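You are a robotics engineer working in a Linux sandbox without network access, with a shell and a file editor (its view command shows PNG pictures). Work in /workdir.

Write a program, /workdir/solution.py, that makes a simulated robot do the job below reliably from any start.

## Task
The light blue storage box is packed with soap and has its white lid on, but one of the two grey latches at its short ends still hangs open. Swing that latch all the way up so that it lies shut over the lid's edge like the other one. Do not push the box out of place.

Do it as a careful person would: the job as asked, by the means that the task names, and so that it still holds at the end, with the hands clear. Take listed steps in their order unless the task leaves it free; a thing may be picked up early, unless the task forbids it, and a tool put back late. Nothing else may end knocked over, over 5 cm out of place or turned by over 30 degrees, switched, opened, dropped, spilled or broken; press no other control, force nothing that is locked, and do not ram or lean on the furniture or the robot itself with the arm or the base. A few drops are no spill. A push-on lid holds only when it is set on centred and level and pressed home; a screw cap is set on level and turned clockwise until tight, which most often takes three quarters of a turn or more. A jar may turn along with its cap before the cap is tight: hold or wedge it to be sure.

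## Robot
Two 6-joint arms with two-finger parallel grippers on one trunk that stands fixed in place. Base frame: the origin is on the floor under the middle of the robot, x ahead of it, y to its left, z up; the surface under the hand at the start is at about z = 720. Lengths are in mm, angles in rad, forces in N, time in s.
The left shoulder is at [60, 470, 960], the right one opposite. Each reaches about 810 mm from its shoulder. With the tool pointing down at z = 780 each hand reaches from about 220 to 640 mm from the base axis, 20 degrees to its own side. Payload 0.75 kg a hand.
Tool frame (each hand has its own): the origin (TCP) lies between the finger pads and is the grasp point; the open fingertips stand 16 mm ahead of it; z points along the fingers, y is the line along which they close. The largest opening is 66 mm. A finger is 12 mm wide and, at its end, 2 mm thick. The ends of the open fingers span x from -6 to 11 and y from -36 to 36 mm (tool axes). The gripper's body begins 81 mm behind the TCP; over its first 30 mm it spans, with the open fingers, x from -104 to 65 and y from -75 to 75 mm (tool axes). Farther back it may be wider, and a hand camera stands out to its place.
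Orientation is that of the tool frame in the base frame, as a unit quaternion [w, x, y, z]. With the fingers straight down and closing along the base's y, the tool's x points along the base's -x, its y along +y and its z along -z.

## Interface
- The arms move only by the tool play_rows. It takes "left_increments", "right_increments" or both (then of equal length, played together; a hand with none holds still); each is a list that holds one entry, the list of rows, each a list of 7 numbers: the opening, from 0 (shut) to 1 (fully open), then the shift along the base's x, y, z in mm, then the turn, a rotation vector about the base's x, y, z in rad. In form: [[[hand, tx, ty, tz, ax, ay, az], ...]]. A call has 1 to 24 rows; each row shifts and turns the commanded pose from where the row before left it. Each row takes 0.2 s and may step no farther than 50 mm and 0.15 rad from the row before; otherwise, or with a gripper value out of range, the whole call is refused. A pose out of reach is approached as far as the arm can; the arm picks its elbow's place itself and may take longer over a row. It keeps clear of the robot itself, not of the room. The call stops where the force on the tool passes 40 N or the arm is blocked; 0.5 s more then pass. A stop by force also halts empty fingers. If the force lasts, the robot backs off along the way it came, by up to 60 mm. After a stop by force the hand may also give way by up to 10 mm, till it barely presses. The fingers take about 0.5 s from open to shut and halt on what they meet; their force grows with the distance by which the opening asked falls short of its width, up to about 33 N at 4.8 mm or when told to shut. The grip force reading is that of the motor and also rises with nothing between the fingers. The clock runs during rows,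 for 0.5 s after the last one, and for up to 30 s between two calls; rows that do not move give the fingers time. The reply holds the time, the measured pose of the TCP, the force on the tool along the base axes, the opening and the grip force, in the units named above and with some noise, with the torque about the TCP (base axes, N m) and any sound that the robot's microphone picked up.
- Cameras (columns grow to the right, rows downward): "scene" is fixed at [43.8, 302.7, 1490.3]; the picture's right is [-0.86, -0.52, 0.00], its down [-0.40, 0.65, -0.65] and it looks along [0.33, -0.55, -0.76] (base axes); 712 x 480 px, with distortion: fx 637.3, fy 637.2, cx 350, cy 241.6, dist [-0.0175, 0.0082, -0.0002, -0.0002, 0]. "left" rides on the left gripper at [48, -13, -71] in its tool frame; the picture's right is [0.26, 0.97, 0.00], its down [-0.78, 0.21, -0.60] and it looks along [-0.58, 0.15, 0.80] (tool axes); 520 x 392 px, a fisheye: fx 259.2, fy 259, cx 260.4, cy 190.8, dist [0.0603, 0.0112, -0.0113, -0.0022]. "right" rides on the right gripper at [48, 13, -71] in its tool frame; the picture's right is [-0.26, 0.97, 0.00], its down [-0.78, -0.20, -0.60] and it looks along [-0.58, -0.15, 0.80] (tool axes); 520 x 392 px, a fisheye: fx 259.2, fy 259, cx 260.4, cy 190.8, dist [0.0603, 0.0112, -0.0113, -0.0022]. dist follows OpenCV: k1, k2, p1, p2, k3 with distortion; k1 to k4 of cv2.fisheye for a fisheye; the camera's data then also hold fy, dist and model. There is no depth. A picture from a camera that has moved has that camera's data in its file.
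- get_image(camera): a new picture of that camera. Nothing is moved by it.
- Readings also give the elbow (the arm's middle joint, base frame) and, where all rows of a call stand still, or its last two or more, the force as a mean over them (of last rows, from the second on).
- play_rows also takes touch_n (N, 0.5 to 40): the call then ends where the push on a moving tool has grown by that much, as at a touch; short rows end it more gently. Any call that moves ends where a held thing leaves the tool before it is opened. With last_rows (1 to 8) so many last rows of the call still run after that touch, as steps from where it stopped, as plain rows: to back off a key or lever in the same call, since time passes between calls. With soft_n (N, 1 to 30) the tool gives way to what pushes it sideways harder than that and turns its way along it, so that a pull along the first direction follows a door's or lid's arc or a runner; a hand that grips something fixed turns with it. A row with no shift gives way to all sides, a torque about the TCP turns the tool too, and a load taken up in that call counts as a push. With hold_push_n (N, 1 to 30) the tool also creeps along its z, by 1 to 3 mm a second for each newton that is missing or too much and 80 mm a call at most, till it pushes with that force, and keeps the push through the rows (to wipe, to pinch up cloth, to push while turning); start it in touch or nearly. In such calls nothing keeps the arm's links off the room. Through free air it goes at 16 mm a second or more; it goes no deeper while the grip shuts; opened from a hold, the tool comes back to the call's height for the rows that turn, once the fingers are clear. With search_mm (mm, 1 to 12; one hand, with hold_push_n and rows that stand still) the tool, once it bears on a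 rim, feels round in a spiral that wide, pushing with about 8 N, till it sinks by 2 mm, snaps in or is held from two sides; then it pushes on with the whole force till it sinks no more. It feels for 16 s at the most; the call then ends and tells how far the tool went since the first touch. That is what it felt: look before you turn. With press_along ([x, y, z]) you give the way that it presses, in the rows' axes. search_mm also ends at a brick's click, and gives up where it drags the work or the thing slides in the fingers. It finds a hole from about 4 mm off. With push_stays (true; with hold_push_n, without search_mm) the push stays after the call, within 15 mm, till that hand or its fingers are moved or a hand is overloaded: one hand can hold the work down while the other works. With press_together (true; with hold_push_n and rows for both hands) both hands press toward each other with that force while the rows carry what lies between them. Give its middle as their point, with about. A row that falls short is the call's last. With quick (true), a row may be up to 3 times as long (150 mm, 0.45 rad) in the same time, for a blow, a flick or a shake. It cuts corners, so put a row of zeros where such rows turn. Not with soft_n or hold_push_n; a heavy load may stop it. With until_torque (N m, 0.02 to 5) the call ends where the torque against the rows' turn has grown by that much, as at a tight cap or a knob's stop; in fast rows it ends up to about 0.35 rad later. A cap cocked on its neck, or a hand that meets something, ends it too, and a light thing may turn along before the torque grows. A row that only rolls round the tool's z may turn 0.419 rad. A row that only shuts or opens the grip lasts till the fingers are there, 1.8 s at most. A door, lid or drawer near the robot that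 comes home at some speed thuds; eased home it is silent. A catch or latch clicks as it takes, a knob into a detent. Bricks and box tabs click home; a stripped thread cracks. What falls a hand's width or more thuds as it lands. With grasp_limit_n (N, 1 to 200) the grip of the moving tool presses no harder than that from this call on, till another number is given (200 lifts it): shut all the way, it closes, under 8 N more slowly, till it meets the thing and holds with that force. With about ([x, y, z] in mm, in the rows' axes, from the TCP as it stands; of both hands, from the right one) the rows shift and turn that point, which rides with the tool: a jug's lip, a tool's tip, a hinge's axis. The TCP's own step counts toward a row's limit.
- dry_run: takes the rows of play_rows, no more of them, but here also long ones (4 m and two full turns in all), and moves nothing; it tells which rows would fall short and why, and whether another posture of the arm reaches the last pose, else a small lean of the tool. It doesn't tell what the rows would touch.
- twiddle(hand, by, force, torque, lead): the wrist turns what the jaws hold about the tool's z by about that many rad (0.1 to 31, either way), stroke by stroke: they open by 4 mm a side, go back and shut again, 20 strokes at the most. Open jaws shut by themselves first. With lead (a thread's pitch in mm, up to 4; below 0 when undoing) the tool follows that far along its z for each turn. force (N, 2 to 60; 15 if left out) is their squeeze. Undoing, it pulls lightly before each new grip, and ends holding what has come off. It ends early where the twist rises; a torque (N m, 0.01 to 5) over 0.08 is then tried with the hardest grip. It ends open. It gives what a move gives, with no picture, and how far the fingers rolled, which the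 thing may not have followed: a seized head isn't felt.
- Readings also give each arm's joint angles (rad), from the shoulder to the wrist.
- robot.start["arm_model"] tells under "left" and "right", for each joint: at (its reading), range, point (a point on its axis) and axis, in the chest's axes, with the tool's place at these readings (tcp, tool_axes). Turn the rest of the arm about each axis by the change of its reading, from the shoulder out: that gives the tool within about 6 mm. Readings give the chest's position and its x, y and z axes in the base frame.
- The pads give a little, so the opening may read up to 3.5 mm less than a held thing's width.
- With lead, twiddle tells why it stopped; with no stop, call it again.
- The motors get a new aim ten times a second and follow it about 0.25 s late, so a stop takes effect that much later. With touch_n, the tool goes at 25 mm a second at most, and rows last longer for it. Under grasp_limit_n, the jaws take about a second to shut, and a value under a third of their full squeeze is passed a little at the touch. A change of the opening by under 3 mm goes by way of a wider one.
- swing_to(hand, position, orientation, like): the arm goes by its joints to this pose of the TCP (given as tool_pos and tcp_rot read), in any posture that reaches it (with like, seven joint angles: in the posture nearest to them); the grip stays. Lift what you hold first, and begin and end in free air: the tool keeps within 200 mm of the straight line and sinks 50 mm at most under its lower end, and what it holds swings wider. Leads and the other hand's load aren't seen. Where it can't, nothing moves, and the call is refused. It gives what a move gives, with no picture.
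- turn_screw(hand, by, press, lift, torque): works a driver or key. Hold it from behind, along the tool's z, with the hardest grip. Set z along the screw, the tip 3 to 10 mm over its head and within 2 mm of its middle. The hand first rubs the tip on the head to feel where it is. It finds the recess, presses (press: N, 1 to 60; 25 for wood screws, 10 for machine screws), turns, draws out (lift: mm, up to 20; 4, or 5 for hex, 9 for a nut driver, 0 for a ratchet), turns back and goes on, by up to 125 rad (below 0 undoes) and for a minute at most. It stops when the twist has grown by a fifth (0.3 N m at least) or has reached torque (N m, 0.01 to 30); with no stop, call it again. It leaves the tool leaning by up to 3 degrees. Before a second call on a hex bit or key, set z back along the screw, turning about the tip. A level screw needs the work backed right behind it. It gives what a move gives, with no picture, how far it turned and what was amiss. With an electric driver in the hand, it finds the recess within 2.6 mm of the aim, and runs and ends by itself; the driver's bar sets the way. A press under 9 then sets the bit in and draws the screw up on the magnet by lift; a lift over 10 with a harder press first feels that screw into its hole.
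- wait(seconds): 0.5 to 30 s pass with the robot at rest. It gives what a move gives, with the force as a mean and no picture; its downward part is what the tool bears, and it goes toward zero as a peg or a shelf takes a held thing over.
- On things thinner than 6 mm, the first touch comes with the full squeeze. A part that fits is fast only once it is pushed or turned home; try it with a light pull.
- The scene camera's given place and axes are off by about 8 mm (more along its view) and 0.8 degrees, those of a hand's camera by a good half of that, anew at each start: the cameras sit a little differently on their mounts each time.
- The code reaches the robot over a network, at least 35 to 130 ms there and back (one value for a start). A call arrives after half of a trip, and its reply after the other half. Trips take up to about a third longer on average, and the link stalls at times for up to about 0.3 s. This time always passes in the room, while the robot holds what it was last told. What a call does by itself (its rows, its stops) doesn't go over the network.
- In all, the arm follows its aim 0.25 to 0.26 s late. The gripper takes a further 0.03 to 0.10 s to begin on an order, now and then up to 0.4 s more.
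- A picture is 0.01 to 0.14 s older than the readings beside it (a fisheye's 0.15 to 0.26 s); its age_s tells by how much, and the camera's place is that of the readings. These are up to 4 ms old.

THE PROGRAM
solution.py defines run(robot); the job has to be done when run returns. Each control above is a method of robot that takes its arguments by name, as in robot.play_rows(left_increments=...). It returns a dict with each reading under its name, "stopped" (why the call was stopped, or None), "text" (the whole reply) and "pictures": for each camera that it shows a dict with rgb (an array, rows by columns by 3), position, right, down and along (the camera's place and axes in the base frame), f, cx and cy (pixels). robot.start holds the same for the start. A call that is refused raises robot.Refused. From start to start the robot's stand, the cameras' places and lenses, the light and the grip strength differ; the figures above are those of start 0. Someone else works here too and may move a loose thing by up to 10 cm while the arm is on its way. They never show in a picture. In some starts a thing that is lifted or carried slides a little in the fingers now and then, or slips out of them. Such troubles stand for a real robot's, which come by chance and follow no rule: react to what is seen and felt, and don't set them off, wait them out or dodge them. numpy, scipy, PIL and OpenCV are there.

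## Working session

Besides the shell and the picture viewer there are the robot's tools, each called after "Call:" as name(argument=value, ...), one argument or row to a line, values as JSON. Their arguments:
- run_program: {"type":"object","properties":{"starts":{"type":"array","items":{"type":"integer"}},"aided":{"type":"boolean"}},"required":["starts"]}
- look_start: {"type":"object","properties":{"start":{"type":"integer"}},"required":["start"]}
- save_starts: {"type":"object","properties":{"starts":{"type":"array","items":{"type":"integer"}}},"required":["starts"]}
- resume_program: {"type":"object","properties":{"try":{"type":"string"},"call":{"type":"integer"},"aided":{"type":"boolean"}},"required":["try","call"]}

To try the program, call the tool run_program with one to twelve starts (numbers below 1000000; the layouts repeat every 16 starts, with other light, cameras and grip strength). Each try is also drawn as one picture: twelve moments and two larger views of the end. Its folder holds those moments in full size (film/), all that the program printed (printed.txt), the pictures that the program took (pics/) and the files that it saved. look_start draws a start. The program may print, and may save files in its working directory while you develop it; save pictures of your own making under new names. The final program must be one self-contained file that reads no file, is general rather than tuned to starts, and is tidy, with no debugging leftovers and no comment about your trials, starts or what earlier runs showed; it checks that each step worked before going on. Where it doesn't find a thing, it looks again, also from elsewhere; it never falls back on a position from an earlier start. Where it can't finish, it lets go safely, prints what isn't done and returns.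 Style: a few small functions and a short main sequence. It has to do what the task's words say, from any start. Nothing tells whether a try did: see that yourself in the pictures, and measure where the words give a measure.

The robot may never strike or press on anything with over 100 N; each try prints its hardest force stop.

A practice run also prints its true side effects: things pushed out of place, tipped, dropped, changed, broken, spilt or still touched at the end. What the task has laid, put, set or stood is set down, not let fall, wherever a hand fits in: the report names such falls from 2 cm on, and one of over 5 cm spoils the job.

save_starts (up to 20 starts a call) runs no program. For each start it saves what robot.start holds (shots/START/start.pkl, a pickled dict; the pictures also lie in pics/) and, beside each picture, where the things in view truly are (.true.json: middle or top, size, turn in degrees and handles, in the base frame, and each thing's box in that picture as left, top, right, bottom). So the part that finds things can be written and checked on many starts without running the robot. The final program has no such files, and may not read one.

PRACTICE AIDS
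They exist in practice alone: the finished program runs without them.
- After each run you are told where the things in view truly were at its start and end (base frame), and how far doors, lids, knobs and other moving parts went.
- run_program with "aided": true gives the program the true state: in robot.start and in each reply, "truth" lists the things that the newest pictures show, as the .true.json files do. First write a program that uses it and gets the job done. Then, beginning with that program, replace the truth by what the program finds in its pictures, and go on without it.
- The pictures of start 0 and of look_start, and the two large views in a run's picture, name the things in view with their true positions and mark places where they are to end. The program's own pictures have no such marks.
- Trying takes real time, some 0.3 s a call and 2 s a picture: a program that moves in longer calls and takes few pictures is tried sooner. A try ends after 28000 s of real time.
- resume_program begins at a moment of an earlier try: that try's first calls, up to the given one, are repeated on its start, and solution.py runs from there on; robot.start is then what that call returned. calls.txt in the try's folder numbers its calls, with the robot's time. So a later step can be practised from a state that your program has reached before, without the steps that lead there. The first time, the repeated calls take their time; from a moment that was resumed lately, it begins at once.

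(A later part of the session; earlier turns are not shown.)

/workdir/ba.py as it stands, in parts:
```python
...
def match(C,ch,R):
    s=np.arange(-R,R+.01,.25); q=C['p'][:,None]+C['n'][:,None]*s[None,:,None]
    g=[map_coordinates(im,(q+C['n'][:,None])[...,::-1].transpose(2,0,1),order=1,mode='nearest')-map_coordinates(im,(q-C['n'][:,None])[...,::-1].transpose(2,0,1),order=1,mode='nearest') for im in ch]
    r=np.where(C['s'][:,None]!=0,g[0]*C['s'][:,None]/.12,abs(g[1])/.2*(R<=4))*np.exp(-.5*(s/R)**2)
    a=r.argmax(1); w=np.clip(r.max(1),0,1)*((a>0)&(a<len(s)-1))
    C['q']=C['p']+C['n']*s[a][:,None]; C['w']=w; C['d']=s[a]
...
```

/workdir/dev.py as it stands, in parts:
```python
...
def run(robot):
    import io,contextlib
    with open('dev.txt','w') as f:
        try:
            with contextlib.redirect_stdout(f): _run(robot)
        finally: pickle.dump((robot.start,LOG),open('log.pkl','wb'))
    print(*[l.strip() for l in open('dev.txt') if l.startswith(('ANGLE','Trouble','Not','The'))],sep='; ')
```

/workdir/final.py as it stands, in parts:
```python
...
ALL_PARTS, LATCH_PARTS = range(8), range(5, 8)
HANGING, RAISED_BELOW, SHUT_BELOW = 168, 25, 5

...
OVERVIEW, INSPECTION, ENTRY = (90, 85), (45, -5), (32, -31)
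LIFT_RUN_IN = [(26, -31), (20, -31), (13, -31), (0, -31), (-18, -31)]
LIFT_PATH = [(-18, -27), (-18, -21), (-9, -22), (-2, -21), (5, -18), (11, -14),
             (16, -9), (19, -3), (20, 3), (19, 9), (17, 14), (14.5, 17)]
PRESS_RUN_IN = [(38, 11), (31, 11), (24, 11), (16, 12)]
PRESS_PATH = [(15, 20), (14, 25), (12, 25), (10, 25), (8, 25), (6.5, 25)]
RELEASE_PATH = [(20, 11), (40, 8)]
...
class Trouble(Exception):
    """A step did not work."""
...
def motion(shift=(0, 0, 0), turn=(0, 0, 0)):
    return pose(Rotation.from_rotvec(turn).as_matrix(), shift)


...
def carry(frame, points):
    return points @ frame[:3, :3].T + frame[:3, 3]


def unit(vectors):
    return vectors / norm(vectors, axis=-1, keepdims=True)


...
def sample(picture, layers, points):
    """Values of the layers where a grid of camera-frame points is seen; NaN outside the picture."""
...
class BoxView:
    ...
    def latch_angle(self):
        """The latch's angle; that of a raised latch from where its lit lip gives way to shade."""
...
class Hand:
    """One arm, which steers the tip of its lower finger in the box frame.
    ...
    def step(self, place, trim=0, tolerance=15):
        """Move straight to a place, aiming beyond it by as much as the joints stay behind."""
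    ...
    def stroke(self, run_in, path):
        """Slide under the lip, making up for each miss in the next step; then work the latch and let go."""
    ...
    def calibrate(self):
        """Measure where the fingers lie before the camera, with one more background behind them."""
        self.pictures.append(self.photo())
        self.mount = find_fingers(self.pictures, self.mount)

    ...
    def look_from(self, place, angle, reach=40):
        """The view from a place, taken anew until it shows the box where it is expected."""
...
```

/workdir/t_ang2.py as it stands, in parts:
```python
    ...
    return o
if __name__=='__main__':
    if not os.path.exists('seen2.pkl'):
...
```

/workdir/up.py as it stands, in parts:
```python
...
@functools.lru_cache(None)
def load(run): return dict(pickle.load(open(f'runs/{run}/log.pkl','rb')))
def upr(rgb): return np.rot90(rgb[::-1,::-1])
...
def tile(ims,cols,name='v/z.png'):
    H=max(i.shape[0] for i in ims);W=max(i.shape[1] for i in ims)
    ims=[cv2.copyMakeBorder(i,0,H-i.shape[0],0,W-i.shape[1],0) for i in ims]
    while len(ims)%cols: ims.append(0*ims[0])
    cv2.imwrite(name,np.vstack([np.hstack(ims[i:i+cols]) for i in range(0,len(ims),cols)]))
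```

```bash
cd /workdir && cat > press.py <<'EOF'
import sys,re,glob
for r in sys.argv[1:]:
    L=open(r+'/dev.txt').read().split('\n'); print('==',r,[l[8:] for l in L if l.startswith('fingers')][-1:], 'q',[l.split(' q ')[1][:4] for l in L if l.startswith('locate')])
    o=''
    for l in L:
        m=re.match(r'step \[(.*?), (.*?)\] at \[(.*?), (.*?), (.*?)\] (.*)',l)
        if m:
            u,z,a,b,c=map(float,m.groups()[:5]); t=eval(m[6])
            if 19<z<40 or (u==-18 and z!=-27) or (u==0): o+=f' ({a:.1f},{c:.1f})'+(f'{t[0][0]}' if t else '')
        elif l.startswith('locate'): ch=l.split('change')[1].split('q')[0]
        elif l.startswith('ANGLE'):
            if o: print(o,'->',' '.join(ch.split()),l[6:])
            o=''
        elif l.startswith('Trou'): print(l)
EOF
python press.py runs/017_*
```

```text
== runs/017_start10 ['[ 52.  -10.2 -75.4] 0.78'] q ['0.86', '0.87', '0.82', '0.79', '0.84', '0.86']
 (0.6,-32.7)168.0 (-17.9,-32.8)168.0 (-16.6,-28.4)163.6 -> [-0.9 0.1 0.1] 12 [(15.5, [430.0, -26.0, 846.0])]
 (14.6,17.7)15.4 (15.1,17.8)15.4 (14.1,19.3)11.8 (12.2,21.6)7.0 (10.8,20.7)5.3 (8.9,22.3)0.0 -> [ 1.8 -0.2 -1.8] -2 [(0.0, [430.0, -26.0, 846.0])]
== runs/017_start11 ['[ 50.2 -15.5 -71.6] 0.75'] q ['0.88', '0.88', '0.85', '0.80', '0.86', '0.86']
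 (0.1,-31.6)168.0 (-17.2,-32.0)168.0 (-17.3,-28.5)166.2 -> [ 0.8 -0.3 1.3] 12 [(15.6, [380.0, -27.0, 846.0])]
 (15.2,17.2)15.6 (15.2,17.3)15.6 (14.1,18.0)14.2 (11.9,20.5)7.4 (10.1,22.2)0.2 (9.3,22.2)-0.0 -> [ 1.3 -0. -1.8] -1 [(-0.0, [381.0, -27.0, 846.0])]
== runs/017_start12 ['[ 46.5 -13.3 -67. ] 0.81'] q ['0.88', '0.87', '0.82', '0.77', '0.83', '0.85']
 (0.6,-31.5)168.0 (-17.7,-31.4)168.0 (-16.5,-28.4)164.4 -> [ 0.7 -0. 1. ] 12 [(15.4, [330.0, -27.0, 846.0])]
 (15.2,17.7)15.4 (15.5,17.7)15.4 (13.7,20.0)9.9 (12.0,21.9)6.4 (9.5,22.3)-0.0 (8.9,22.2)-0.0 -> [ 0.6 0.1 -2.1] 0 [(-0.0, [331.0, -27.0, 846.0])]
== runs/017_start13 ['[ 52.7 -13.4 -77.5] 0.73'] q ['0.86', '0.88', '0.84', '0.82', '0.85', '0.85', '0.87']
 (0.3,-31.0)168.0 (-18.0,-32.3)168.0 (-17.6,-27.9)166.1 -> [0.5 0.4 0.9] 13 [(15.8, [430.0, -27.0, 846.0])]
 (15.0,17.9)15.8 (15.4,18.0)15.8 (13.8,19.9)10.7 (13.3,20.7)9.0 (10.4,20.8)6.3 (9.5,21.0)6.2 -> [ 1.9 1.9 -2.6] 6 [(5.7, [432.0, -28.0, 846.0])]
 (14.8,19.0)5.7 (14.5,20.2)5.7 (14.1,20.2)5.7 (12.2,21.9)0.1 (10.0,20.5)-0.0 (8.6,21.0)-0.0 -> [ 1.1 -0.6 -0.3] -1 [(0.0, [433.0, -28.0, 846.0])]
== runs/017_start2 ['[ 49.  -13.9 -69.6] 0.74'] q ['0.87', '0.87', '0.83', '0.79', '0.85', '0.85']
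 (-0.0,-32.4)168.0 (-17.4,-30.9)168.0 (-17.0,-28.4)163.5 -> [ 0.6 -0.2 0.8] 12 [(15.7, [380.0, -27.0, 846.0])]
 (15.0,17.9)15.7 (15.3,18.1)15.7 (13.8,18.6)13.2 (11.7,21.5)5.4 (10.3,22.7)-0.0 (8.9,22.5)-0.0 -> [ 2. 0.2 -2. ] 0 [(-0.0, [380.0, -28.0, 846.0])]
== runs/017_start3 ['[ 43.6 -18.1 -63.3] 0.70'] q ['0.85', '0.86', '0.83', '0.80', '0.81', '0.83']
 (0.8,-31.6)168.0 (-17.8,-30.9)168.0 (-16.6,-28.3)165.4 -> [0.6 0.4 1.1] 11 [(16.0, [330.0, -26.0, 846.0])]
 (15.3,18.0)16.0 (15.5,18.0)16.0 (13.2,19.0)12.1 (9.9,23.0)0.0 (9.7,23.2)-0.0 (7.5,22.8)-0.0 -> [ 3.2 -0.6 -2.8] 0 [(-0.0, [331.0, -29.0, 846.0])]
== runs/017_start6 ['[ 47.6 -16.  -69.5] 0.76'] q ['0.88', '0.88', '0.86', '0.82', '0.85', '0.87']
 (1.3,-32.2)168.0 (-18.9,-31.3)168.0 (-15.9,-28.5)162.7 -> [ 0.2 0.8 -0.1] 12 [(15.7, [330.0, -26.0, 846.0])]
 (15.4,18.3)15.5 (15.8,18.3)15.4 (14.6,18.8)13.0 (12.4,22.0)6.5 (9.2,22.5)-0.0 (7.4,22.4)-0.0 -> [ 2.5 1.9 -2.1] 0 [(0.0, [332.0, -27.0, 846.0])]
== runs/017_start7 ['[ 52.2 -15.6 -79.3] 0.70'] q ['0.88', '0.89', '0.87', '0.80', '0.87', '0.88']
 (1.0,-32.1)168.0 (-17.3,-32.4)168.0 (-17.2,-27.0)166.2 -> [1.1 0.5 0.3] 13 [(15.9, [430.0, -27.0, 846.0])]
 (15.5,18.8)15.9 (15.6,18.9)15.9 (14.8,19.7)14.0 (12.4,21.9)7.0 (10.1,21.6)6.0 (7.5,23.9)-0.0 -> [ 3. 2.1 -1.7] -1 [(-0.0, [433.0, -28.0, 846.0])]
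```

```bash
cd /workdir && cat > insp.py <<'EOF'
import pickle,sys,glob; from final import *; from up import tile
def views(runs):
    for r in runs:
        for e in pickle.load(open(r+'/log.pkl','rb'))[1]:
            if e['truth'] and e['truth'][0][0]<30: yield r.split('_')[0][-2:]+r.split('start')[1].rjust(4),e
def crop(e,S=9):
    cam=inv(e['seen'])[:3,3]; c=np.array([6,0,17.]); d=unit(c-cam); ex=unit(np.array([0,1.,0])-d*d[1]); ez=np.cross(ex,d); ez*=np.sign(ez[2])
    a,b=np.meshgrid(np.arange(-38,38,1/S),np.arange(20,-20,-1/S)); P=c+a[...,None]*ex+b[...,None]*ez
    im=np.moveaxis(sample(e['pic'],[np.float32(e['pic']['rgb'][...,k]) for k in (2,1,0)],carry(e['seen'],P)),0,-1)
    return np.ascontiguousarray(np.uint8(np.nan_to_num(im*250/np.nanpercentile(im,99)).clip(0,255)))
if __name__=='__main__':
    ims=[]
    for n,e in views(sys.argv[1:]):
        im=crop(e,7); cv2.putText(im,f"{n} {e['truth'][0][0]}",(5,20),0,.6,(0,0,255),2); ims.append(im)
    tile(ims,3)
EOF
python insp.py runs/017_start13 runs/017_start10 runs/017_start3 runs/017_start11
```

```text
(no output)
```

View /workdir/v/z.png

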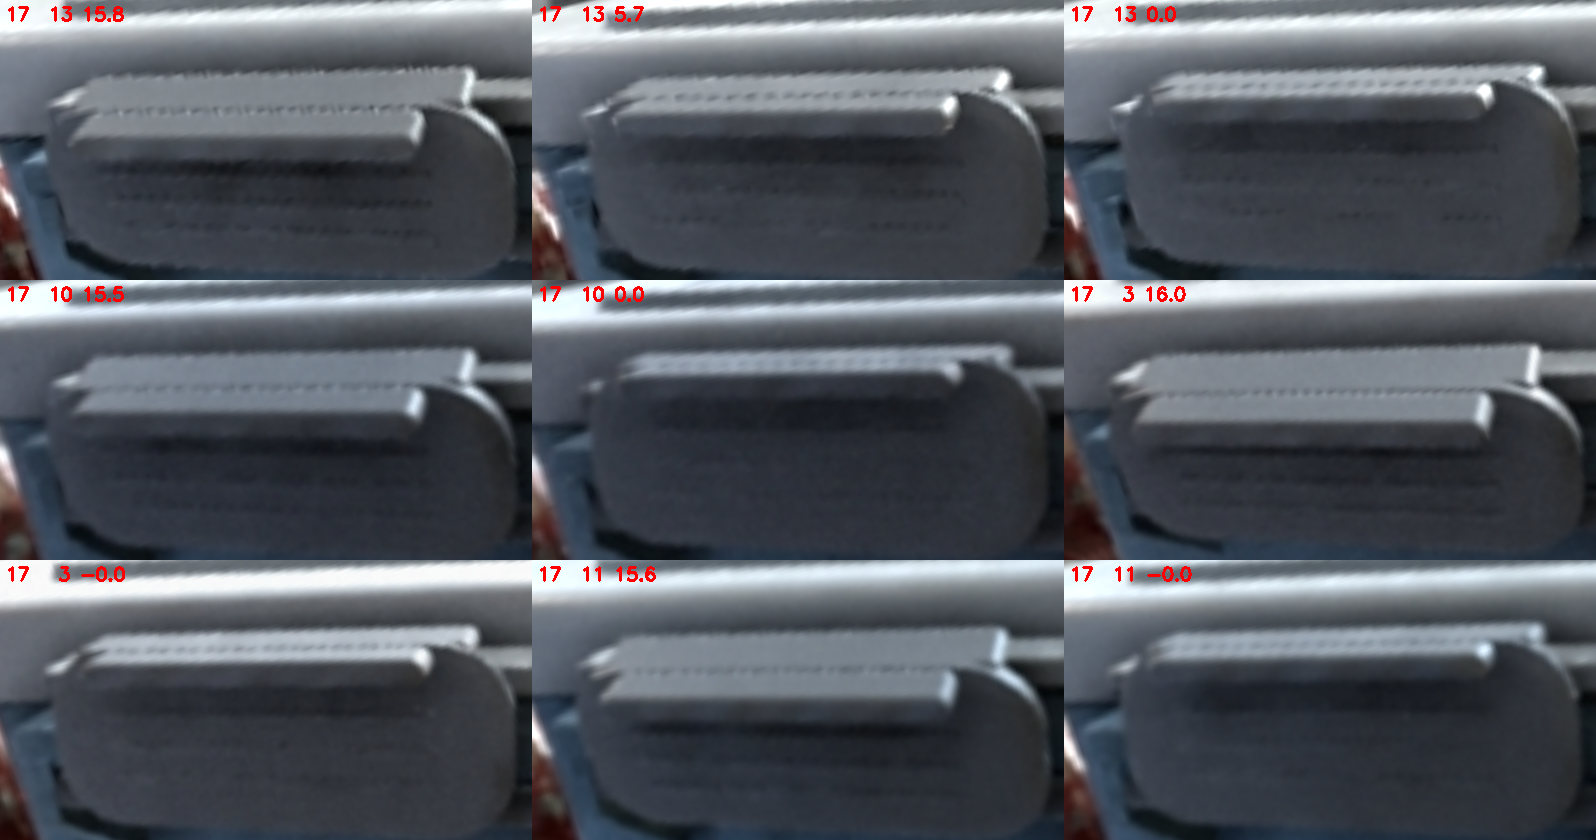

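```bash
cd /workdir && cat > cyc.py <<'EOF'


VAR={'A':[(15,20),(14,25),(12,25),(10,25),(8,25),(6.5,25)],
'B':[(15,20),(14,25),(7,26)],
'C':[(15,20),(14,25),(12,28),(10,29),(8,29),(6.5,29)],
'D':[(15,20),(14,27),(7,29)],
}
ORDER='CDBACDBACDB'
def shut_latch(hand):
    hand.calibrate(); hand.look_from(OVERVIEW, HANGING, reach=110); hand.calibrate()
    hand.look_from(INSPECTION, HANGING); hand.look_from(ENTRY, 168); hand.stroke(LIFT_RUN_IN, LIFT_PATH)
    for v in ORDER:
        hand.look_from(INSPECTION, 5).latch_angle()
        print('VAR',v)
        hand.stroke(PRESS_RUN_IN, VAR[v])
        hand.look_from(INSPECTION, 5).latch_angle()
        print('REOPEN')
        for p in [(35,38),(11,38),(11,25),(12,17),(15,12),(20,8),(40,8),(36,-12),(16,-12),(19,-3),(20,3),(19,9),(17,14),(14.5,17),(20,11),(40,8)]: hand.step(p,tolerance=25)
EOF
sed -i "s/print(\*\[l.strip() for l in open('dev.txt') if l.startswith(('ANGLE','Trouble','Not','The'))\],sep='; ')/print(*[l.strip().split(',')[0] for l in open('dev.txt') if l.startswith(('ANGLE','Trouble','Not','The'))][-5:],sep='; ')/" dev.py
cat > cycs.py <<'EOF'
import sys,re,numpy as np
R=[]
for r in sys.argv[1:]:
    T=open(r+'/dev.txt').read()
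    for blk in T.split('VAR ')[1:]:
        v=blk[0]; L=blk.split('REOPEN')[0].split('\n'); o=''; p0=None; zmax=0
        for l in L:
            m=re.match(r'step \[(.*?), (.*?)\] at \[(.*?), (.*?), (.*?)\] (.*)',l)
            if m:
                u,z,a,b,c=map(float,m.groups()[:5]); t=eval(m[6])[0]
                if p0 is None: p0=np.array(t[1]); a0=t[0]
                zmax=max(zmax,t[1][2]-846)
                if 21<z<40: o+=f' ({a:.0f},{c:.0f}){abs(t[0]):.0f}'
            elif l.startswith('ANGLE'):
                t=eval(l.split(' ',2)[2])[0]; R.append(f"{v} {r[-7:]} from {a0:5} end {abs(t[0]):4} est {l.split()[1]:>4} moved {np.linalg.norm(t[1]-p0):.1f} up {zmax:.0f} {o}")
print(*sorted(R,key=lambda s:s[:9]),sep='\n')
EOF
cat final.py dev.py cyc.py > solution.py; python -c "import solution"
```

```text
(no output)
```

Call:
run_program(
  starts=[13,7,6],
  aided=true,
)

```text
start 13: the program ran to its end; ended at 462 s after 401 calls; force stops 0; side effects: none; picture: runs/018_start13/film.png
truly, at the start (base frame, mm): blue box right latch middle [431.0, -29.0, 831.0], turned to 168.0 degrees (shut 0.0, open 168.0); box lid middle [497.0, -170.0, 870.0], turned 115.0 degrees; lid carry handle middle [520.0, -159.0, 877.0], turned to -0.0 degrees (shut 0.0, open 90.0); storage box middle [497.0, -170.0, 795.0], turned 115.0 degrees; blue box left latch middle [566.0, -318.0, 860.0], turned to 0.0 degrees (shut 0.0, open 168.0)
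truly, at the end (base frame, mm): blue box right latch middle [443.0, -46.0, 857.0], turned to 21.8 degrees (shut 0.0, open 168.0); lid carry handle middle [534.0, -188.0, 877.0], turned to -0.0 degrees (shut 0.0, open 90.0); box lid middle [511.0, -199.0, 870.0], turned 114.0 degrees; storage box middle [512.0, -199.0, 795.0], turned 114.0 degrees; soap pack middle [645.0, 5.0, 740.0], turned 80.0 degrees; clear plastic bag middle [657.0, 178.0, 755.0]; soap pack middle [695.0, -53.0, 770.0], turned 67.0 degrees; bare soap bar middle [689.0, 166.0, 764.0], turned 160.0 degrees; soap pack middle [655.0, -125.0, 737.0], turned 91.0 degrees; soap pack middle [679.0, -142.0, 772.0], turned 160.0 degrees; bare soap bar middle [689.0, 165.0, 735.0], turned 159.0 degrees; soap pack middle [715.0, 39.0, 734.0], turned 96.0 degrees; soap pack middle [724.0, -95.0, 734.0], turned 94.0 degrees; soap pack middle [400.0, 400.0, 736.0], turned 90.0 degrees; blue box left latch middle [579.0, -348.0, 860.0], turned to 0.0 degrees (shut 0.0, open 168.0)
truly, parts that move: blue box right latch turns from 0 (shut) to 168 (open) degrees: 168 at the start, -0 to 168 on the way, 21.8 at the end; lid carry handle turns from 0 (shut) to 90 (open) degrees: -0 at the start, -0 to -0 on the way, -0 at the end; blue box left latch turns from 0 (shut) to 168 (open) degrees: 0 at the start, 0 to 0 on the way, 0 at the end
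ANGLE 19 [(22.2; ANGLE 0 [(0.0; ANGLE 15 [(18.9; ANGLE -1 [(-0.0; The latch is shut.

start 7: the program ran to its end; ended at 429 s after 401 calls; force stops 0; side effects: none; picture: runs/018_start7/film.png
truly, at the start (base frame, mm): blue box right latch middle [431.0, -29.0, 831.0], turned to 168.0 degrees (shut 0.0, open 168.0); box lid middle [497.0, -170.0, 870.0], turned 115.0 degrees; lid carry handle middle [520.0, -159.0, 877.0], turned to -0.0 degrees (shut 0.0, open 90.0); soap pack middle [400.0, 400.0, 736.0], turned 90.0 degrees; storage box middle [497.0, -170.0, 795.0], turned 115.0 degrees; clear plastic bag middle [657.0, 178.0, 755.0]; bare soap bar middle [689.0, 166.0, 764.0], turned 160.0 degrees; blue box left latch middle [566.0, -318.0, 860.0], turned to 0.0 degrees (shut 0.0, open 168.0); soap pack middle [645.0, 5.0, 740.0], turned 80.0 degrees; bare soap bar middle [689.0, 165.0, 735.0], turned 159.0 degrees; soap pack middle [715.0, 39.0, 734.0], turned 96.0 degrees; soap pack middle [695.0, -53.0, 770.0], turned 67.0 degrees
truly, at the end (base frame, mm): blue box right latch middle [457.0, -54.0, 857.0], turned to 18.4 degrees (shut 0.0, open 168.0); lid carry handle middle [543.0, -200.0, 877.0], turned to -0.0 degrees (shut 0.0, open 90.0); box lid middle [520.0, -209.0, 870.0], turned 112.0 degrees; storage box middle [520.0, -209.0, 795.0], turned 112.0 degrees; soap pack middle [645.0, 5.0, 740.0], turned 80.0 degrees; soap pack middle [695.0, -53.0, 770.0], turned 67.0 degrees; clear plastic bag middle [657.0, 178.0, 755.0]; bare soap bar middle [689.0, 166.0, 764.0], turned 160.0 degrees; soap pack middle [655.0, -125.0, 737.0], turned 91.0 degrees; soap pack middle [679.0, -142.0, 772.0], turned 160.0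 degrees; soap pack middle [715.0, 39.0, 734.0], turned 96.0 degrees; bare soap bar middle [689.0, 165.0, 735.0], turned 159.0 degrees; soap pack middle [724.0, -95.0, 734.0], turned 94.0 degrees; blue box left latch middle [581.0, -361.0, 860.0], turned to 0.0 degrees (shut 0.0, open 168.0); soap pack middle [400.0, 400.0, 736.0], turned 90.0 degrees; twin soap pack middle [813.0, 1.0, 751.0], turned 56.0 degrees
truly, parts that move: blue box right latch turns from 0 (shut) to 168 (open) degrees: 168 at the start, -0 to 168 on the way, 18.4 at the end; lid carry handle turns from 0 (shut) to 90 (open) degrees: -0 at the start, -0 to -0 on the way, -0 at the end; blue box left latch turns from 0 (shut) to 168 (open) degrees: 0 at the start, 0 to 0 on the way, 0 at the end
ANGLE 14 [(17.0; ANGLE -1 [(0.0; ANGLE 12 [(16.3; ANGLE 9 [(10.4; The latch is shut.

start 6: the program ran to its end; ended at 406 s after 395 calls; force stops 0; side effects: none; picture: runs/018_start6/film.png
truly, at the start (base frame, mm): blue box right latch middle [331.0, -29.0, 831.0], turned to 168.0 degrees (shut 0.0, open 168.0); box lid middle [397.0, -170.0, 870.0], turned 115.0 degrees; lid carry handle middle [420.0, -159.0, 877.0], turned to -0.0 degrees (shut 0.0, open 90.0); storage box middle [397.0, -170.0, 795.0], turned 115.0 degrees; clear plastic bag middle [557.0, 178.0, 755.0]; soap pack middle [545.0, 5.0, 740.0], turned 80.0 degrees; bare soap bar middle [589.0, 166.0, 764.0], turned 160.0 degrees; blue box left latch middle [466.0, -318.0, 860.0], turned to 0.0 degrees (shut 0.0, open 168.0); bare soap bar middle [589.0, 165.0, 735.0], turned 159.0 degrees; soap pack middle [595.0, -53.0, 770.0], turned 67.0 degrees; soap pack middle [615.0, 39.0, 734.0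], turned 96.0 degrees; soap pack middle [300.0, 400.0, 736.0], turned 90.0 degrees; soap pack middle [579.0, -142.0, 772.0], turned 160.0 degrees; soap pack middle [624.0, -95.0, 734.0], turned 94.0 degrees
truly, at the end (base frame, mm): blue box right latch middle [331.0, -20.0, 858.0], turned to 15.1 degrees (shut 0.0, open 168.0); box lid middle [399.0, -171.0, 870.0], turned 115.0 degrees; lid carry handle middle [422.0, -160.0, 877.0], turned to -0.0 degrees (shut 0.0, open 90.0); storage box middle [400.0, -171.0, 795.0], turned 115.0 degrees; soap pack middle [545.0, 5.0, 740.0], turned 80.0 degrees; clear plastic bag middle [557.0, 178.0, 755.0]; bare soap bar middle [589.0, 166.0, 764.0], turned 160.0 degrees; blue box left latch middle [468.0, -320.0, 860.0], turned to 0.0 degrees (shut 0.0, open 168.0); soap pack middle [595.0, -53.0, 770.0], turned 67.0 degrees; bare soap bar middle [589.0, 165.0, 735.0], turned 159.0 degrees; soap pack middle [555.0, -125.0, 737.0], turned 91.0 degrees; soap pack middle [615.0, 39.0, 734.0], turned 96.0 degrees; soap pack middle [579.0, -142.0, 772.0], turned 160.0 degrees; soap pack middle [300.0, 400.0, 736.0], turned 90.0 degrees; soap pack middle [624.0, -95.0, 734.0], turned 94.0 degrees
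truly, parts that move: blue box right latch turns from 0 (shut) to 168 (open) degrees: 168 at the start, -0 to 168 on the way, 15.1 at the end; lid carry handle turns from 0 (shut) to 90 (open) degrees: -0 at the start, -0 to -0 on the way, -0 at the end; blue box left latch turns from 0 (shut) to 168 (open) degrees: 0 at the start, 0 to 0 on the way, 0 at the end
ANGLE 12 [(15.2; ANGLE 0 [(0.0; ANGLE 12 [(15.3; ANGLE -1 [(0.0; The latch is shut.
```

```bash
cd /workdir && python cycs.py runs/018_*
```

```text
A _start6 from  14.7 end  0.0 est   -1 moved 0.0 up 0  (16,18)15 (14,20)10 (13,21)6 (10,22)0 (10,22)0
A _start6 from  15.8 end  0.0 est    0 moved 1.0 up 0  (16,18)16 (12,22)5 (11,23)0 (9,23)0 (8,22)0
A _start7 from  16.7 end  0.0 est   -1 moved 1.4 up 0  (15,19)15 (14,19)15 (13,20)11 (9,23)0 (8,23)0
A _start7 from  19.3 end  0.0 est   -1 moved 3.2 up 0  (16,19)16 (14,20)12 (12,21)8 (9,23)0 (8,23)0
A start13 from  16.0 end  0.1 est    0 moved 0.0 up 0  (15,18)16 (14,18)16 (13,20)12 (9,23)0 (9,23)0
A start13 from  21.1 end  8.9 est    7 moved 1.0 up 0  (16,18)15 (15,19)12 (14,19)10 (13,19)10 (11,19)9
B _start6 from  15.4 end  0.0 est    0 moved 0.0 up 0  (16,18)15 (9,23)0
B _start6 from  15.7 end  0.0 est    0 moved 0.0 up 0  (15,18)16 (9,23)0
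B _start6 from  15.3 end  0.0 est   -1 moved 1.0 up 0  (15,19)15 (9,23)0
B _start7 from  16.5 end  9.1 est    8 moved 1.0 up 0  (16,19)16 (11,21)9
B _start7 from  17.2 end  6.3 est    6 moved 3.0 up 0  (15,19)16 (11,22)8
B _start7 from  16.3 end 10.4 est    9 moved 3.6 up 0  (15,19)16 (9,21)10
B start13 from  15.6 end  5.3 est    5 moved 2.2 up 0  (16,18)16 (9,21)5
B start13 from  16.0 end  0.0 est    0 moved 0.0 up 0  (15,18)16 (10,23)0
B start13 from  18.9 end  0.0 est   -1 moved 0.0 up 0  (16,19)15 (9,23)0
C _start6 from  15.6 end  0.0 est    0 moved 2.2 up 3  (16,18)16 (15,19)13 (11,23)0 (10,24)0 (8,26)0
C _start6 from  15.4 end  0.0 est    0 moved 1.0 up 2  (16,19)15 (15,20)11 (12,24)0 (10,25)0 (9,25)0
C _start6 from  15.7 end  0.0 est    0 moved 0.0 up 3  (15,18)16 (13,21)10 (12,22)6 (10,23)0 (7,27)0
C _start7 from  16.0 end  0.0 est   -1 moved 2.0 up 2  (16,19)16 (14,19)16 (13,21)9 (10,24)0 (8,26)0
C _start7 from  17.3 end  0.0 est   -1 moved 0.0 up 0  (14,19)16 (14,20)15 (12,21)11 (10,23)2 (9,25)0
C _start7 from  19.9 end  0.0 est   -1 moved 2.2 up 2  (15,19)16 (13,19)15 (11,22)6 (9,25)0 (8,27)0
C start13 from  15.9 end  0.0 est    0 moved 0.0 up 2  (15,18)16 (15,18)15 (12,21)8 (10,24)0 (9,25)0
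C start13 from  16.7 end  0.0 est    0 moved 1.0 up 0  (15,18)16 (14,18)15 (13,19)12 (11,22)5 (10,23)0
C start13 from  22.8 end  0.0 est   -1 moved 1.4 up 0  (16,18)15 (16,18)15 (15,19)13 (13,20)8 (11,23)0
D _start6 from  15.9 end  0.0 est    0 moved 1.4 up 0  (16,18)16 (10,23)0
D _start6 from  15.8 end  0.0 est    0 moved 2.0 up 0  (16,18)16 (9,23)0
D _start6 from  15.2 end  0.0 est    0 moved 1.4 up 0  (15,18)15 (10,23)0
D _start7 from  15.9 end  0.0 est   -1 moved 0.0 up 0  (15,19)16 (10,24)0
D _start7 from  18.0 end  0.0 est   -1 moved 0.0 up 0  (15,19)16 (10,24)0
D _start7 from  17.0 end  0.0 est   -1 moved 1.0 up 1  (15,19)16 (9,25)0
D start13 from  15.9 end  0.0 est    0 moved 1.0 up 0  (14,18)16 (9,23)0
D start13 from  16.0 end  0.0 est    0 moved 0.0 up 1  (16,18)16 (10,24)0
D start13 from  22.2 end  0.0 est    0 moved 2.2 up 0  (16,18)16 (11,23)0
```

```bash
cd /workdir && python - <<'EOF'
s=open('final.py').read()
s=s.replace('PRESS_PATH = [(15, 20), (14, 25), (12, 25), (10, 25), (8, 25), (6.5, 25)]','PRESS_PATH = [(15, 20), (14, 27), (9, 29), (6.5, 29)]')
s=s.replace('= 168, 25, 5','= 168, 25, 3')
open('final.py','w').write(s)
EOF
cat > fault.py <<'EOF'


_fl=find_lid; OFF=[(-100,0,0),(0,100,0),(0,-100,0),(100,0,0),(0,0,0)]; _st=Hand.stroke; N=[0]; _run0=_run
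def find_lid(p):
    o=OFF.pop(0) if OFF else (0,0,0); l=_fl(p); print('LID',l[:3,3],'off',o); return l@motion(o)
def stroke(self,run_in,path):
    N[0]+=1
    if N[0]==1:
        for p in run_in+path[:4]: self.step(p)
        raise Trouble('injected')
    _st(self,run_in,path)
Hand.stroke=stroke
def _run(robot): _run0(robot); _run0(robot)
EOF
cat final.py dev.py fault.py > solution.py; python -c "import solution"
```

```text
(no output)
```

Call:
run_program(
  starts=[14,15,1],
  aided=true,
)

```text
start 14: the program ran to its end; ended at 163 s after 139 calls; force stops 0; side effects: none; picture: runs/019_start14/film.png
truly, at the start (base frame, mm): blue box right latch middle [381.0, -29.0, 831.0], turned to 168.0 degrees (shut 0.0, open 168.0); box lid middle [447.0, -170.0, 870.0], turned 115.0 degrees; lid carry handle middle [470.0, -159.0, 877.0], turned to -0.0 degrees (shut 0.0, open 90.0); blue box left latch middle [516.0, -318.0, 860.0], turned to 0.0 degrees (shut 0.0, open 168.0); storage box middle [447.0, -170.0, 795.0], turned 115.0 degrees; clear plastic bag middle [607.0, 178.0, 755.0]; soap pack middle [350.0, 400.0, 736.0], turned 90.0 degrees; bare soap bar middle [639.0, 166.0, 764.0], turned 160.0 degrees; soap pack middle [595.0, 5.0, 740.0], turned 80.0 degrees; soap pack middle [629.0, -142.0, 772.0], turned 160.0 degrees; bare soap bar middle [639.0, 165.0, 735.0], turned 159.0 degrees; soap pack middle [605.0, -125.0, 737.0], turned 91.0 degrees; soap pack middle [645.0, -53.0, 770.0], turned 68.0 degrees; soap pack middle [350.0, -490.0, 735.0], turned 90.0 degrees; soap pack middle [665.0, 39.0, 734.0], turned 96.0 degrees
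truly, at the end (base frame, mm): blue box right latch middle [378.0, -22.0, 860.0], turned to 0.0 degrees (shut 0.0, open 168.0); box lid middle [447.0, -170.0, 870.0], turned 115.0 degrees; lid carry handle middle [469.0, -159.0, 877.0], turned to -0.0 degrees (shut 0.0, open 90.0); blue box left latch middle [516.0, -318.0, 860.0], turned to 0.0 degrees (shut 0.0, open 168.0); storage box middle [447.0, -170.0, 795.0], turned 115.0 degrees; soap pack middle [595.0, 5.0, 740.0], turned 80.0 degrees; clear plastic bag middle [607.0, 178.0, 755.0]; bare soap bar middle [639.0, 166.0, 764.0], turned 160.0 degrees; soap pack middle [645.0, -53.0, 770.0], turned 68.0 degrees; bare soap bar middle [639.0, 165.0, 735.0], turned 159.0 degrees; soap pack middle [605.0, -125.0, 737.0], turned 91.0 degrees; soap pack middle [665.0, 39.0, 734.0], turned 96.0 degrees; soap pack middle [629.0, -142.0, 772.0], turned 160.0 degrees; soap pack middle [350.0, 400.0, 736.0], turned 90.0 degrees; soap pack middle [674.0, -95.0, 734.0], turned 94.0 degrees; soap pack middle [350.0, -490.0, 735.0], turned 90.0 degrees
truly, parts that move: blue box right latch turns from 0 (shut) to 168 (open) degrees: 168 at the start, -0 to 168 on the way, 0 at the end; lid carry handle turns from 0 (shut) to 90 (open) degrees: -0 at the start, -0 to -0 on the way, -0 at the end; blue box left latch turns from 0 (shut) to 168 (open) degrees: 0 at the start, 0 to 0 on the way, 0 at the end
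The latch is shut.; Trouble: the box is not seen; Trouble: the box is not seen; Trouble: the box is not seen; Not done: the open latch was not seen to be shut.

start 15: the program ran to its end; ended at 172 s after 144 calls; force stops 0; side effects: none; picture: runs/019_start15/film.png
truly, at the start (base frame, mm): blue box right latch middle [381.0, -29.0, 831.0], turned to 168.0 degrees (shut 0.0, open 168.0); box lid middle [447.0, -170.0, 870.0], turned 115.0 degrees; lid carry handle middle [470.0, -159.0, 877.0], turned to -0.0 degrees (shut 0.0, open 90.0); storage box middle [447.0, -170.0, 795.0], turned 115.0 degrees; clear plastic bag middle [607.0, 178.0, 755.0]; soap pack middle [595.0, 5.0, 740.0], turned 80.0 degrees; blue box left latch middle [516.0, -318.0, 860.0], turned to 0.0 degrees (shut 0.0, open 168.0); soap pack middle [350.0, 400.0, 736.0], turned 90.0 degrees; bare soap bar middle [639.0, 166.0, 764.0], turned 160.0 degrees; bare soap bar middle [639.0, 165.0, 735.0], turned 159.0 degrees; soap pack middle [645.0, -53.0, 770.0], turned 67.0 degrees; soap pack middle [665.0, 39.0, 734.0], turned 96.0 degrees; soap pack middle [605.0, -125.0, 737.0], turned 91.0 degrees
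truly, at the end (base frame, mm): blue box right latch middle [377.0, -22.0, 860.0], turned to 0.0 degrees (shut 0.0, open 168.0); lid carry handle middle [469.0, -159.0, 877.0], turned to -0.0 degrees (shut 0.0, open 90.0); box lid middle [446.0, -170.0, 870.0], turned 115.0 degrees; storage box middle [446.0, -170.0, 795.0], turned 115.0 degrees; soap pack middle [595.0, 5.0, 740.0], turned 80.0 degrees; clear plastic bag middle [607.0, 178.0, 755.0]; bare soap bar middle [639.0, 166.0, 764.0], turned 160.0 degrees; soap pack middle [645.0, -53.0, 770.0], turned 67.0 degrees; blue box left latch middle [516.0, -317.0, 860.0], turned to 0.0 degrees (shut 0.0, open 168.0); bare soap bar middle [639.0, 165.0, 735.0], turned 159.0 degrees; soap pack middle [605.0, -125.0, 737.0], turned 91.0 degrees; soap pack middle [665.0, 39.0, 734.0], turned 96.0 degrees; soap pack middle [629.0, -142.0, 772.0], turned 160.0 degrees; soap pack middle [350.0, 400.0, 736.0], turned 90.0 degrees; soap pack middle [674.0, -95.0, 734.0], turned 94.0 degrees
truly, parts that move: blue box right latch turns from 0 (shut) to 168 (open) degrees: 168 at the start, -0 to 168 on the way, 0 at the end; lid carry handle turns from 0 (shut) to 90 (open) degrees: -0 at the start, -0 to -0 on the way, -0 at the end; blue box left latch turns from 0 (shut) to 168 (open) degrees: 0 at the start, 0 to 0 on the way, 0 at the end
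The latch is shut.; Trouble: the box is not seen; Trouble: the box is not seen; Trouble: the box is not seen; Not done: the open latch was not seen to be shut.

start 1: the program ran to its end; ended at 155 s after 133 calls; force stops 0; side effects: none; picture: runs/019_start1/film.png
truly, at the start (base frame, mm): blue box right latch middle [431.0, -29.0, 831.0], turned to 168.0 degrees (shut 0.0, open 168.0); box lid middle [497.0, -170.0, 870.0], turned 115.0 degrees; lid carry handle middle [520.0, -159.0, 877.0], turned to -0.0 degrees (shut 0.0, open 90.0); storage box middle [497.0, -170.0, 795.0], turned 115.0 degrees; blue box left latch middle [566.0, -318.0, 860.0], turned to 0.0 degrees (shut 0.0, open 168.0); soap pack middle [400.0, 400.0, 736.0], turned 90.0 degrees
truly, at the end (base frame, mm): blue box right latch middle [426.0, -21.0, 860.0], turned to 0.0 degrees (shut 0.0, open 168.0); box lid middle [496.0, -168.0, 870.0], turned 115.0 degrees; lid carry handle middle [518.0, -157.0, 877.0], turned to -0.0 degrees (shut 0.0, open 90.0); storage box middle [496.0, -168.0, 795.0], turned 115.0 degrees; soap pack middle [645.0, 5.0, 740.0], turned 80.0 degrees; blue box left latch middle [566.0, -316.0, 860.0], turned to 0.0 degrees (shut 0.0, open 168.0); clear plastic bag middle [657.0, 178.0, 755.0]; bare soap bar middle [689.0, 166.0, 764.0], turned 160.0 degrees; soap pack middle [695.0, -53.0, 770.0], turned 68.0 degrees; bare soap bar middle [689.0, 165.0, 735.0], turned 159.0 degrees; soap pack middle [655.0, -125.0, 737.0], turned 91.0 degrees; soap pack middle [715.0, 39.0, 734.0], turned 96.0 degrees; soap pack middle [679.0, -142.0, 772.0], turned 160.0 degrees; soap pack middle [400.0, 400.0, 736.0], turned 90.0 degrees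; soap pack middle [724.0, -95.0, 734.0], turned 94.0 degrees
truly, parts that move: blue box right latch turns from 0 (shut) to 168 (open) degrees: 168 at the start, -0 to 168 on the way, 0 at the end; lid carry handle turns from 0 (shut) to 90 (open) degrees: -0 at the start, -0 to -0 on the way, -0 at the end; blue box left latch turns from 0 (shut) to 168 (open) degrees: 0 at the start, 0 to 0 on the way, 0 at the end
The latch is shut.; Trouble: the box is not seen; Trouble: the box is not seen; Trouble: the box is not seen; Not done: the open latch was not seen to be shut.
```

```bash
cd /workdir && for s in 14 15 1; do echo == $s; grep -vE '^step|^fingers' runs/019_start$s/dev.txt | tr -s ' ' | sed 's/, \[[0-9., -]*\])\]//'; done
```

```text
== 14
LID [ 458. -188. 846.] off (-100, 0, 0)
Trouble: the box is not seen
LID [ 458. -188. 846.] off (0, 100, 0)
locate [72.3 85.8 81.4] change [-17.5 86.7 -6.4] q 0.68 n 57 rough 8 [(168.0
locate [91. -1.2 93.5] change [ 0.9 -1.1 1.9] q 0.87 n 143 rough 168 [(168.0
locate [44.7 1.4 -6.4] change [-0.2 2. -1. ] q 0.82 n 257 rough 168 [(168.0
ANGLE 168 [(168.0
locate [ 30.2 -0.9 -32.5] change [-1.2 0.1 -0.5] q 0.80 n 289 rough 168 [(168.0
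Trouble: injected
LID [ 446. -184. 846.] off (0, -100, 0)
locate [ 83.1 -95.9 80.5] change [ -7.3 -95.2 -7.3] q 0.88 n 108 rough 116 [(99.0
locate [87.9 3.1 93.1] change [-0.9 4. 0.6] q 0.84 n 147 rough 96 [(99.0
locate [46.3 2.5 -5.4] change [-0.4 2.2 -1. ] q 0.80 n 246 rough 100 [(99.0
ANGLE 100 [(99.0
locate [ 32.7 1.1 -32.2] change [-1. 0.2 -1.6] q 0.79 n 276 rough 100 [(99.0
locate [47.2 0.2 -4.4] change [0.7 0.1 1. ] q 0.83 n 148 rough 12 [(15.8
ANGLE 12 [(15.8
locate [45.1 -1.2 -9.7] change [-0.4 -0.5 -2.9] q 0.85 n 148 rough 0 [(0.0
ANGLE 0 [(0.0
The latch is shut.
LID [ 458. -188. 846.] off (100, 0, 0)
locate [179.9 -18.5 40.3] change [ 89.7 -18.5 -50.8] q 0.51 n 180 rough 156 [(0.0
Trouble: the box is not seen
LID [ 458. -188. 846.] off (0, 0, 0)
locate [ 70.8 -16.3 84.7] change [-19.9 -16.3 -7.4] q 0.87 n 109 rough 0 [(0.0
locate [91.4 2.8 94.7] change [0.7 2.1 0.4] q 0.87 n 94 rough 0 [(0.0
Trouble: the box is not seen
LID [ 446. -184. 846.] off (0, 0, 0)
locate [78.8 7.6 83.2] change [-11. 7.3 -6.9] q 0.87 n 95 rough 0 [(0.0
locate [90.4 -1.7 90.8] change [ 0.2 -0.6 0.1] q 0.88 n 100 rough 0 [(0.0
Trouble: the box is not seen
Not done: the open latch was not seen to be shut.
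== 15
LID [ 454. -160. 846.] off (-100, 0, 0)
Trouble: the box is not seen
LID [ 454. -160. 846.] off (0, 100, 0)
locate [99.5 80.5 95.7] change [ 9.3 78.7 4.7] q 0.80 n 80 rough 168 [(168.0
locate [87.7 -1.5 84.4] change [-3.2 -2.9 0.9] q 0.88 n 147 rough 168 [(168.0
locate [47.6 2.5 -8. ] change [ 0.3 1.4 -2.4] q 0.82 n 223 rough 168 [(168.0
ANGLE 168 [(168.0
locate [ 32.9 1.2 -33.5] change [-1.1 0.1 -0.9] q 0.75 n 285 rough 168 [(168.0
Trouble: injected
LID [ 434. -192. 846.] off (0, -100, 0)
locate [ 69.9 -104.8 91.2] change [ -19.6 -104.5 5.3] q 0.82 n 127 rough 120 [(102.6
locate [92. 0.9 92.6] change [ 3. -0.9 -1.1] q 0.85 n 153 rough 112 [(102.6
locate [46.7 3.1 -5.7] change [ 0.6 0.6 -3. ] q 0.81 n 243 rough 104 [(102.6
ANGLE 104 [(102.6
locate [ 31.6 0.3 -31.8] change [-0.8 -0. -0.2] q 0.77 n 275 rough 104 [(102.6
locate [44.6 0. -5.8] change [ 0.6 -0.6 0.8] q 0.84 n 157 rough 12 [(15.4
ANGLE 12 [(15.4
locate [45.3 -1.9 -8.1] change [-0.4 -1.4 -1.6] q 0.87 n 151 rough 0 [(0.0
ANGLE 0 [(0.0
The latch is shut.
LID [ 454. -160. 846.] off (100, 0, 0)
locate [199.2 -28.5 98.3] change [110. -28.3 4.9] q 0.89 n 94 rough 0 [(0.0
locate [89.9 1.7 82. ] change [-2.1 3.7 -1.3] q 0.89 n 100 rough 0 [(0.0
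Trouble: the box is not seen
LID [ 454. -160. 846.] off (0, 0, 0)
locate [ 97.4 -27.6 94.8] change [ 7.8 -27.2 4.6] q 0.89 n 114 rough 0 [(0.0
locate [91.7 1.1 83.9] change [ 0.9 0.8 -0.8] q 0.88 n 99 rough 0 [(0.0
Trouble: the box is not seen
LID [ 434. -192. 846.] off (0, 0, 0)
locate [74.5 -8.1 94.6] change [-13.9 -7.4 4.4] q 0.88 n 106 rough 0 [(0.0
locate [90.1 -0.7 90.9] change [ 1.2 -0. -0.2] q 0.88 n 104 rough 0 [(0.0
Trouble: the box is not seen
Not done: the open latch was not seen to be shut.
== 1
LID [ 506. -164. 846.] off (-100, 0, 0)
Trouble: the box is not seen
LID [ 502. -160. 846.] off (0, 100, 0)
locate [99.6 78.6 90.4] change [ 9.8 77.3 2.6] q 0.67 n 67 rough 4 [(168.0
locate [86.4 -3.2 85.4] change [-3.4 -4.1 -0. ] q 0.88 n 152 rough 168 [(168.0
locate [46.1 3.5 -7.3] change [-0.4 3.1 -1.6] q 0.84 n 229 rough 168 [(168.0
ANGLE 168 [(168.0
locate [ 32.2 0.4 -33.3] change [-0.9 0.5 0.3] q 0.81 n 299 rough 168 [(168.0
Trouble: injected
LID [ 518. -188. 846.] off (0, -100, 0)
locate [ 71.1 -117.3 87.8] change [ -18.5 -116.8 2.2] q 0.88 n 84 rough 116 [(109.8
locate [93.4 0.6 90.9] change [ 4.1 -0.2 -0.6] q 0.85 n 162 rough 120 [(109.8
locate [46.8 2.6 -6.4] change [ 0.2 3.2 -0.8] q 0.84 n 259 rough 112 [(109.8
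ANGLE 112 [(109.8
locate [ 32.1 0.8 -31.8] change [-0.8 0.7 0.1] q 0.81 n 289 rough 112 [(109.8
locate [45.2 -1.3 -5.8] change [ 0. -0.8 0.3] q 0.86 n 155 rough 12 [(15.3
ANGLE 12 [(15.3
locate [45.5 -1.3 -9.9] change [-0.8 -1.5 -2.6] q 0.88 n 152 rough 0 [(0.0
ANGLE 0 [(0.0
The latch is shut.
LID [ 506. -164. 846.] off (100, 0, 0)
Trouble: the box is not seen
LID [ 506. -164. 846.] off (0, 0, 0)
locate [ 90.5 -30.3 90.2] change [ 1.3 -30.7 2.9] q 0.88 n 116 rough 0 [(0.0
locate [92.2 -0. 88.2] change [1.5 0.4 0.1] q 0.89 n 96 rough 0 [(0.0
Trouble: the box is not seen
LID [ 506. -168. 846.] off (0, 0, 0)
locate [88.4 -0.8 87.4] change [-1.5 -1.7 1.5] q 0.87 n 111 rough 0 [(0.0
Trouble: the box is not seen
Not done: the open latch was not seen to be shut.
```

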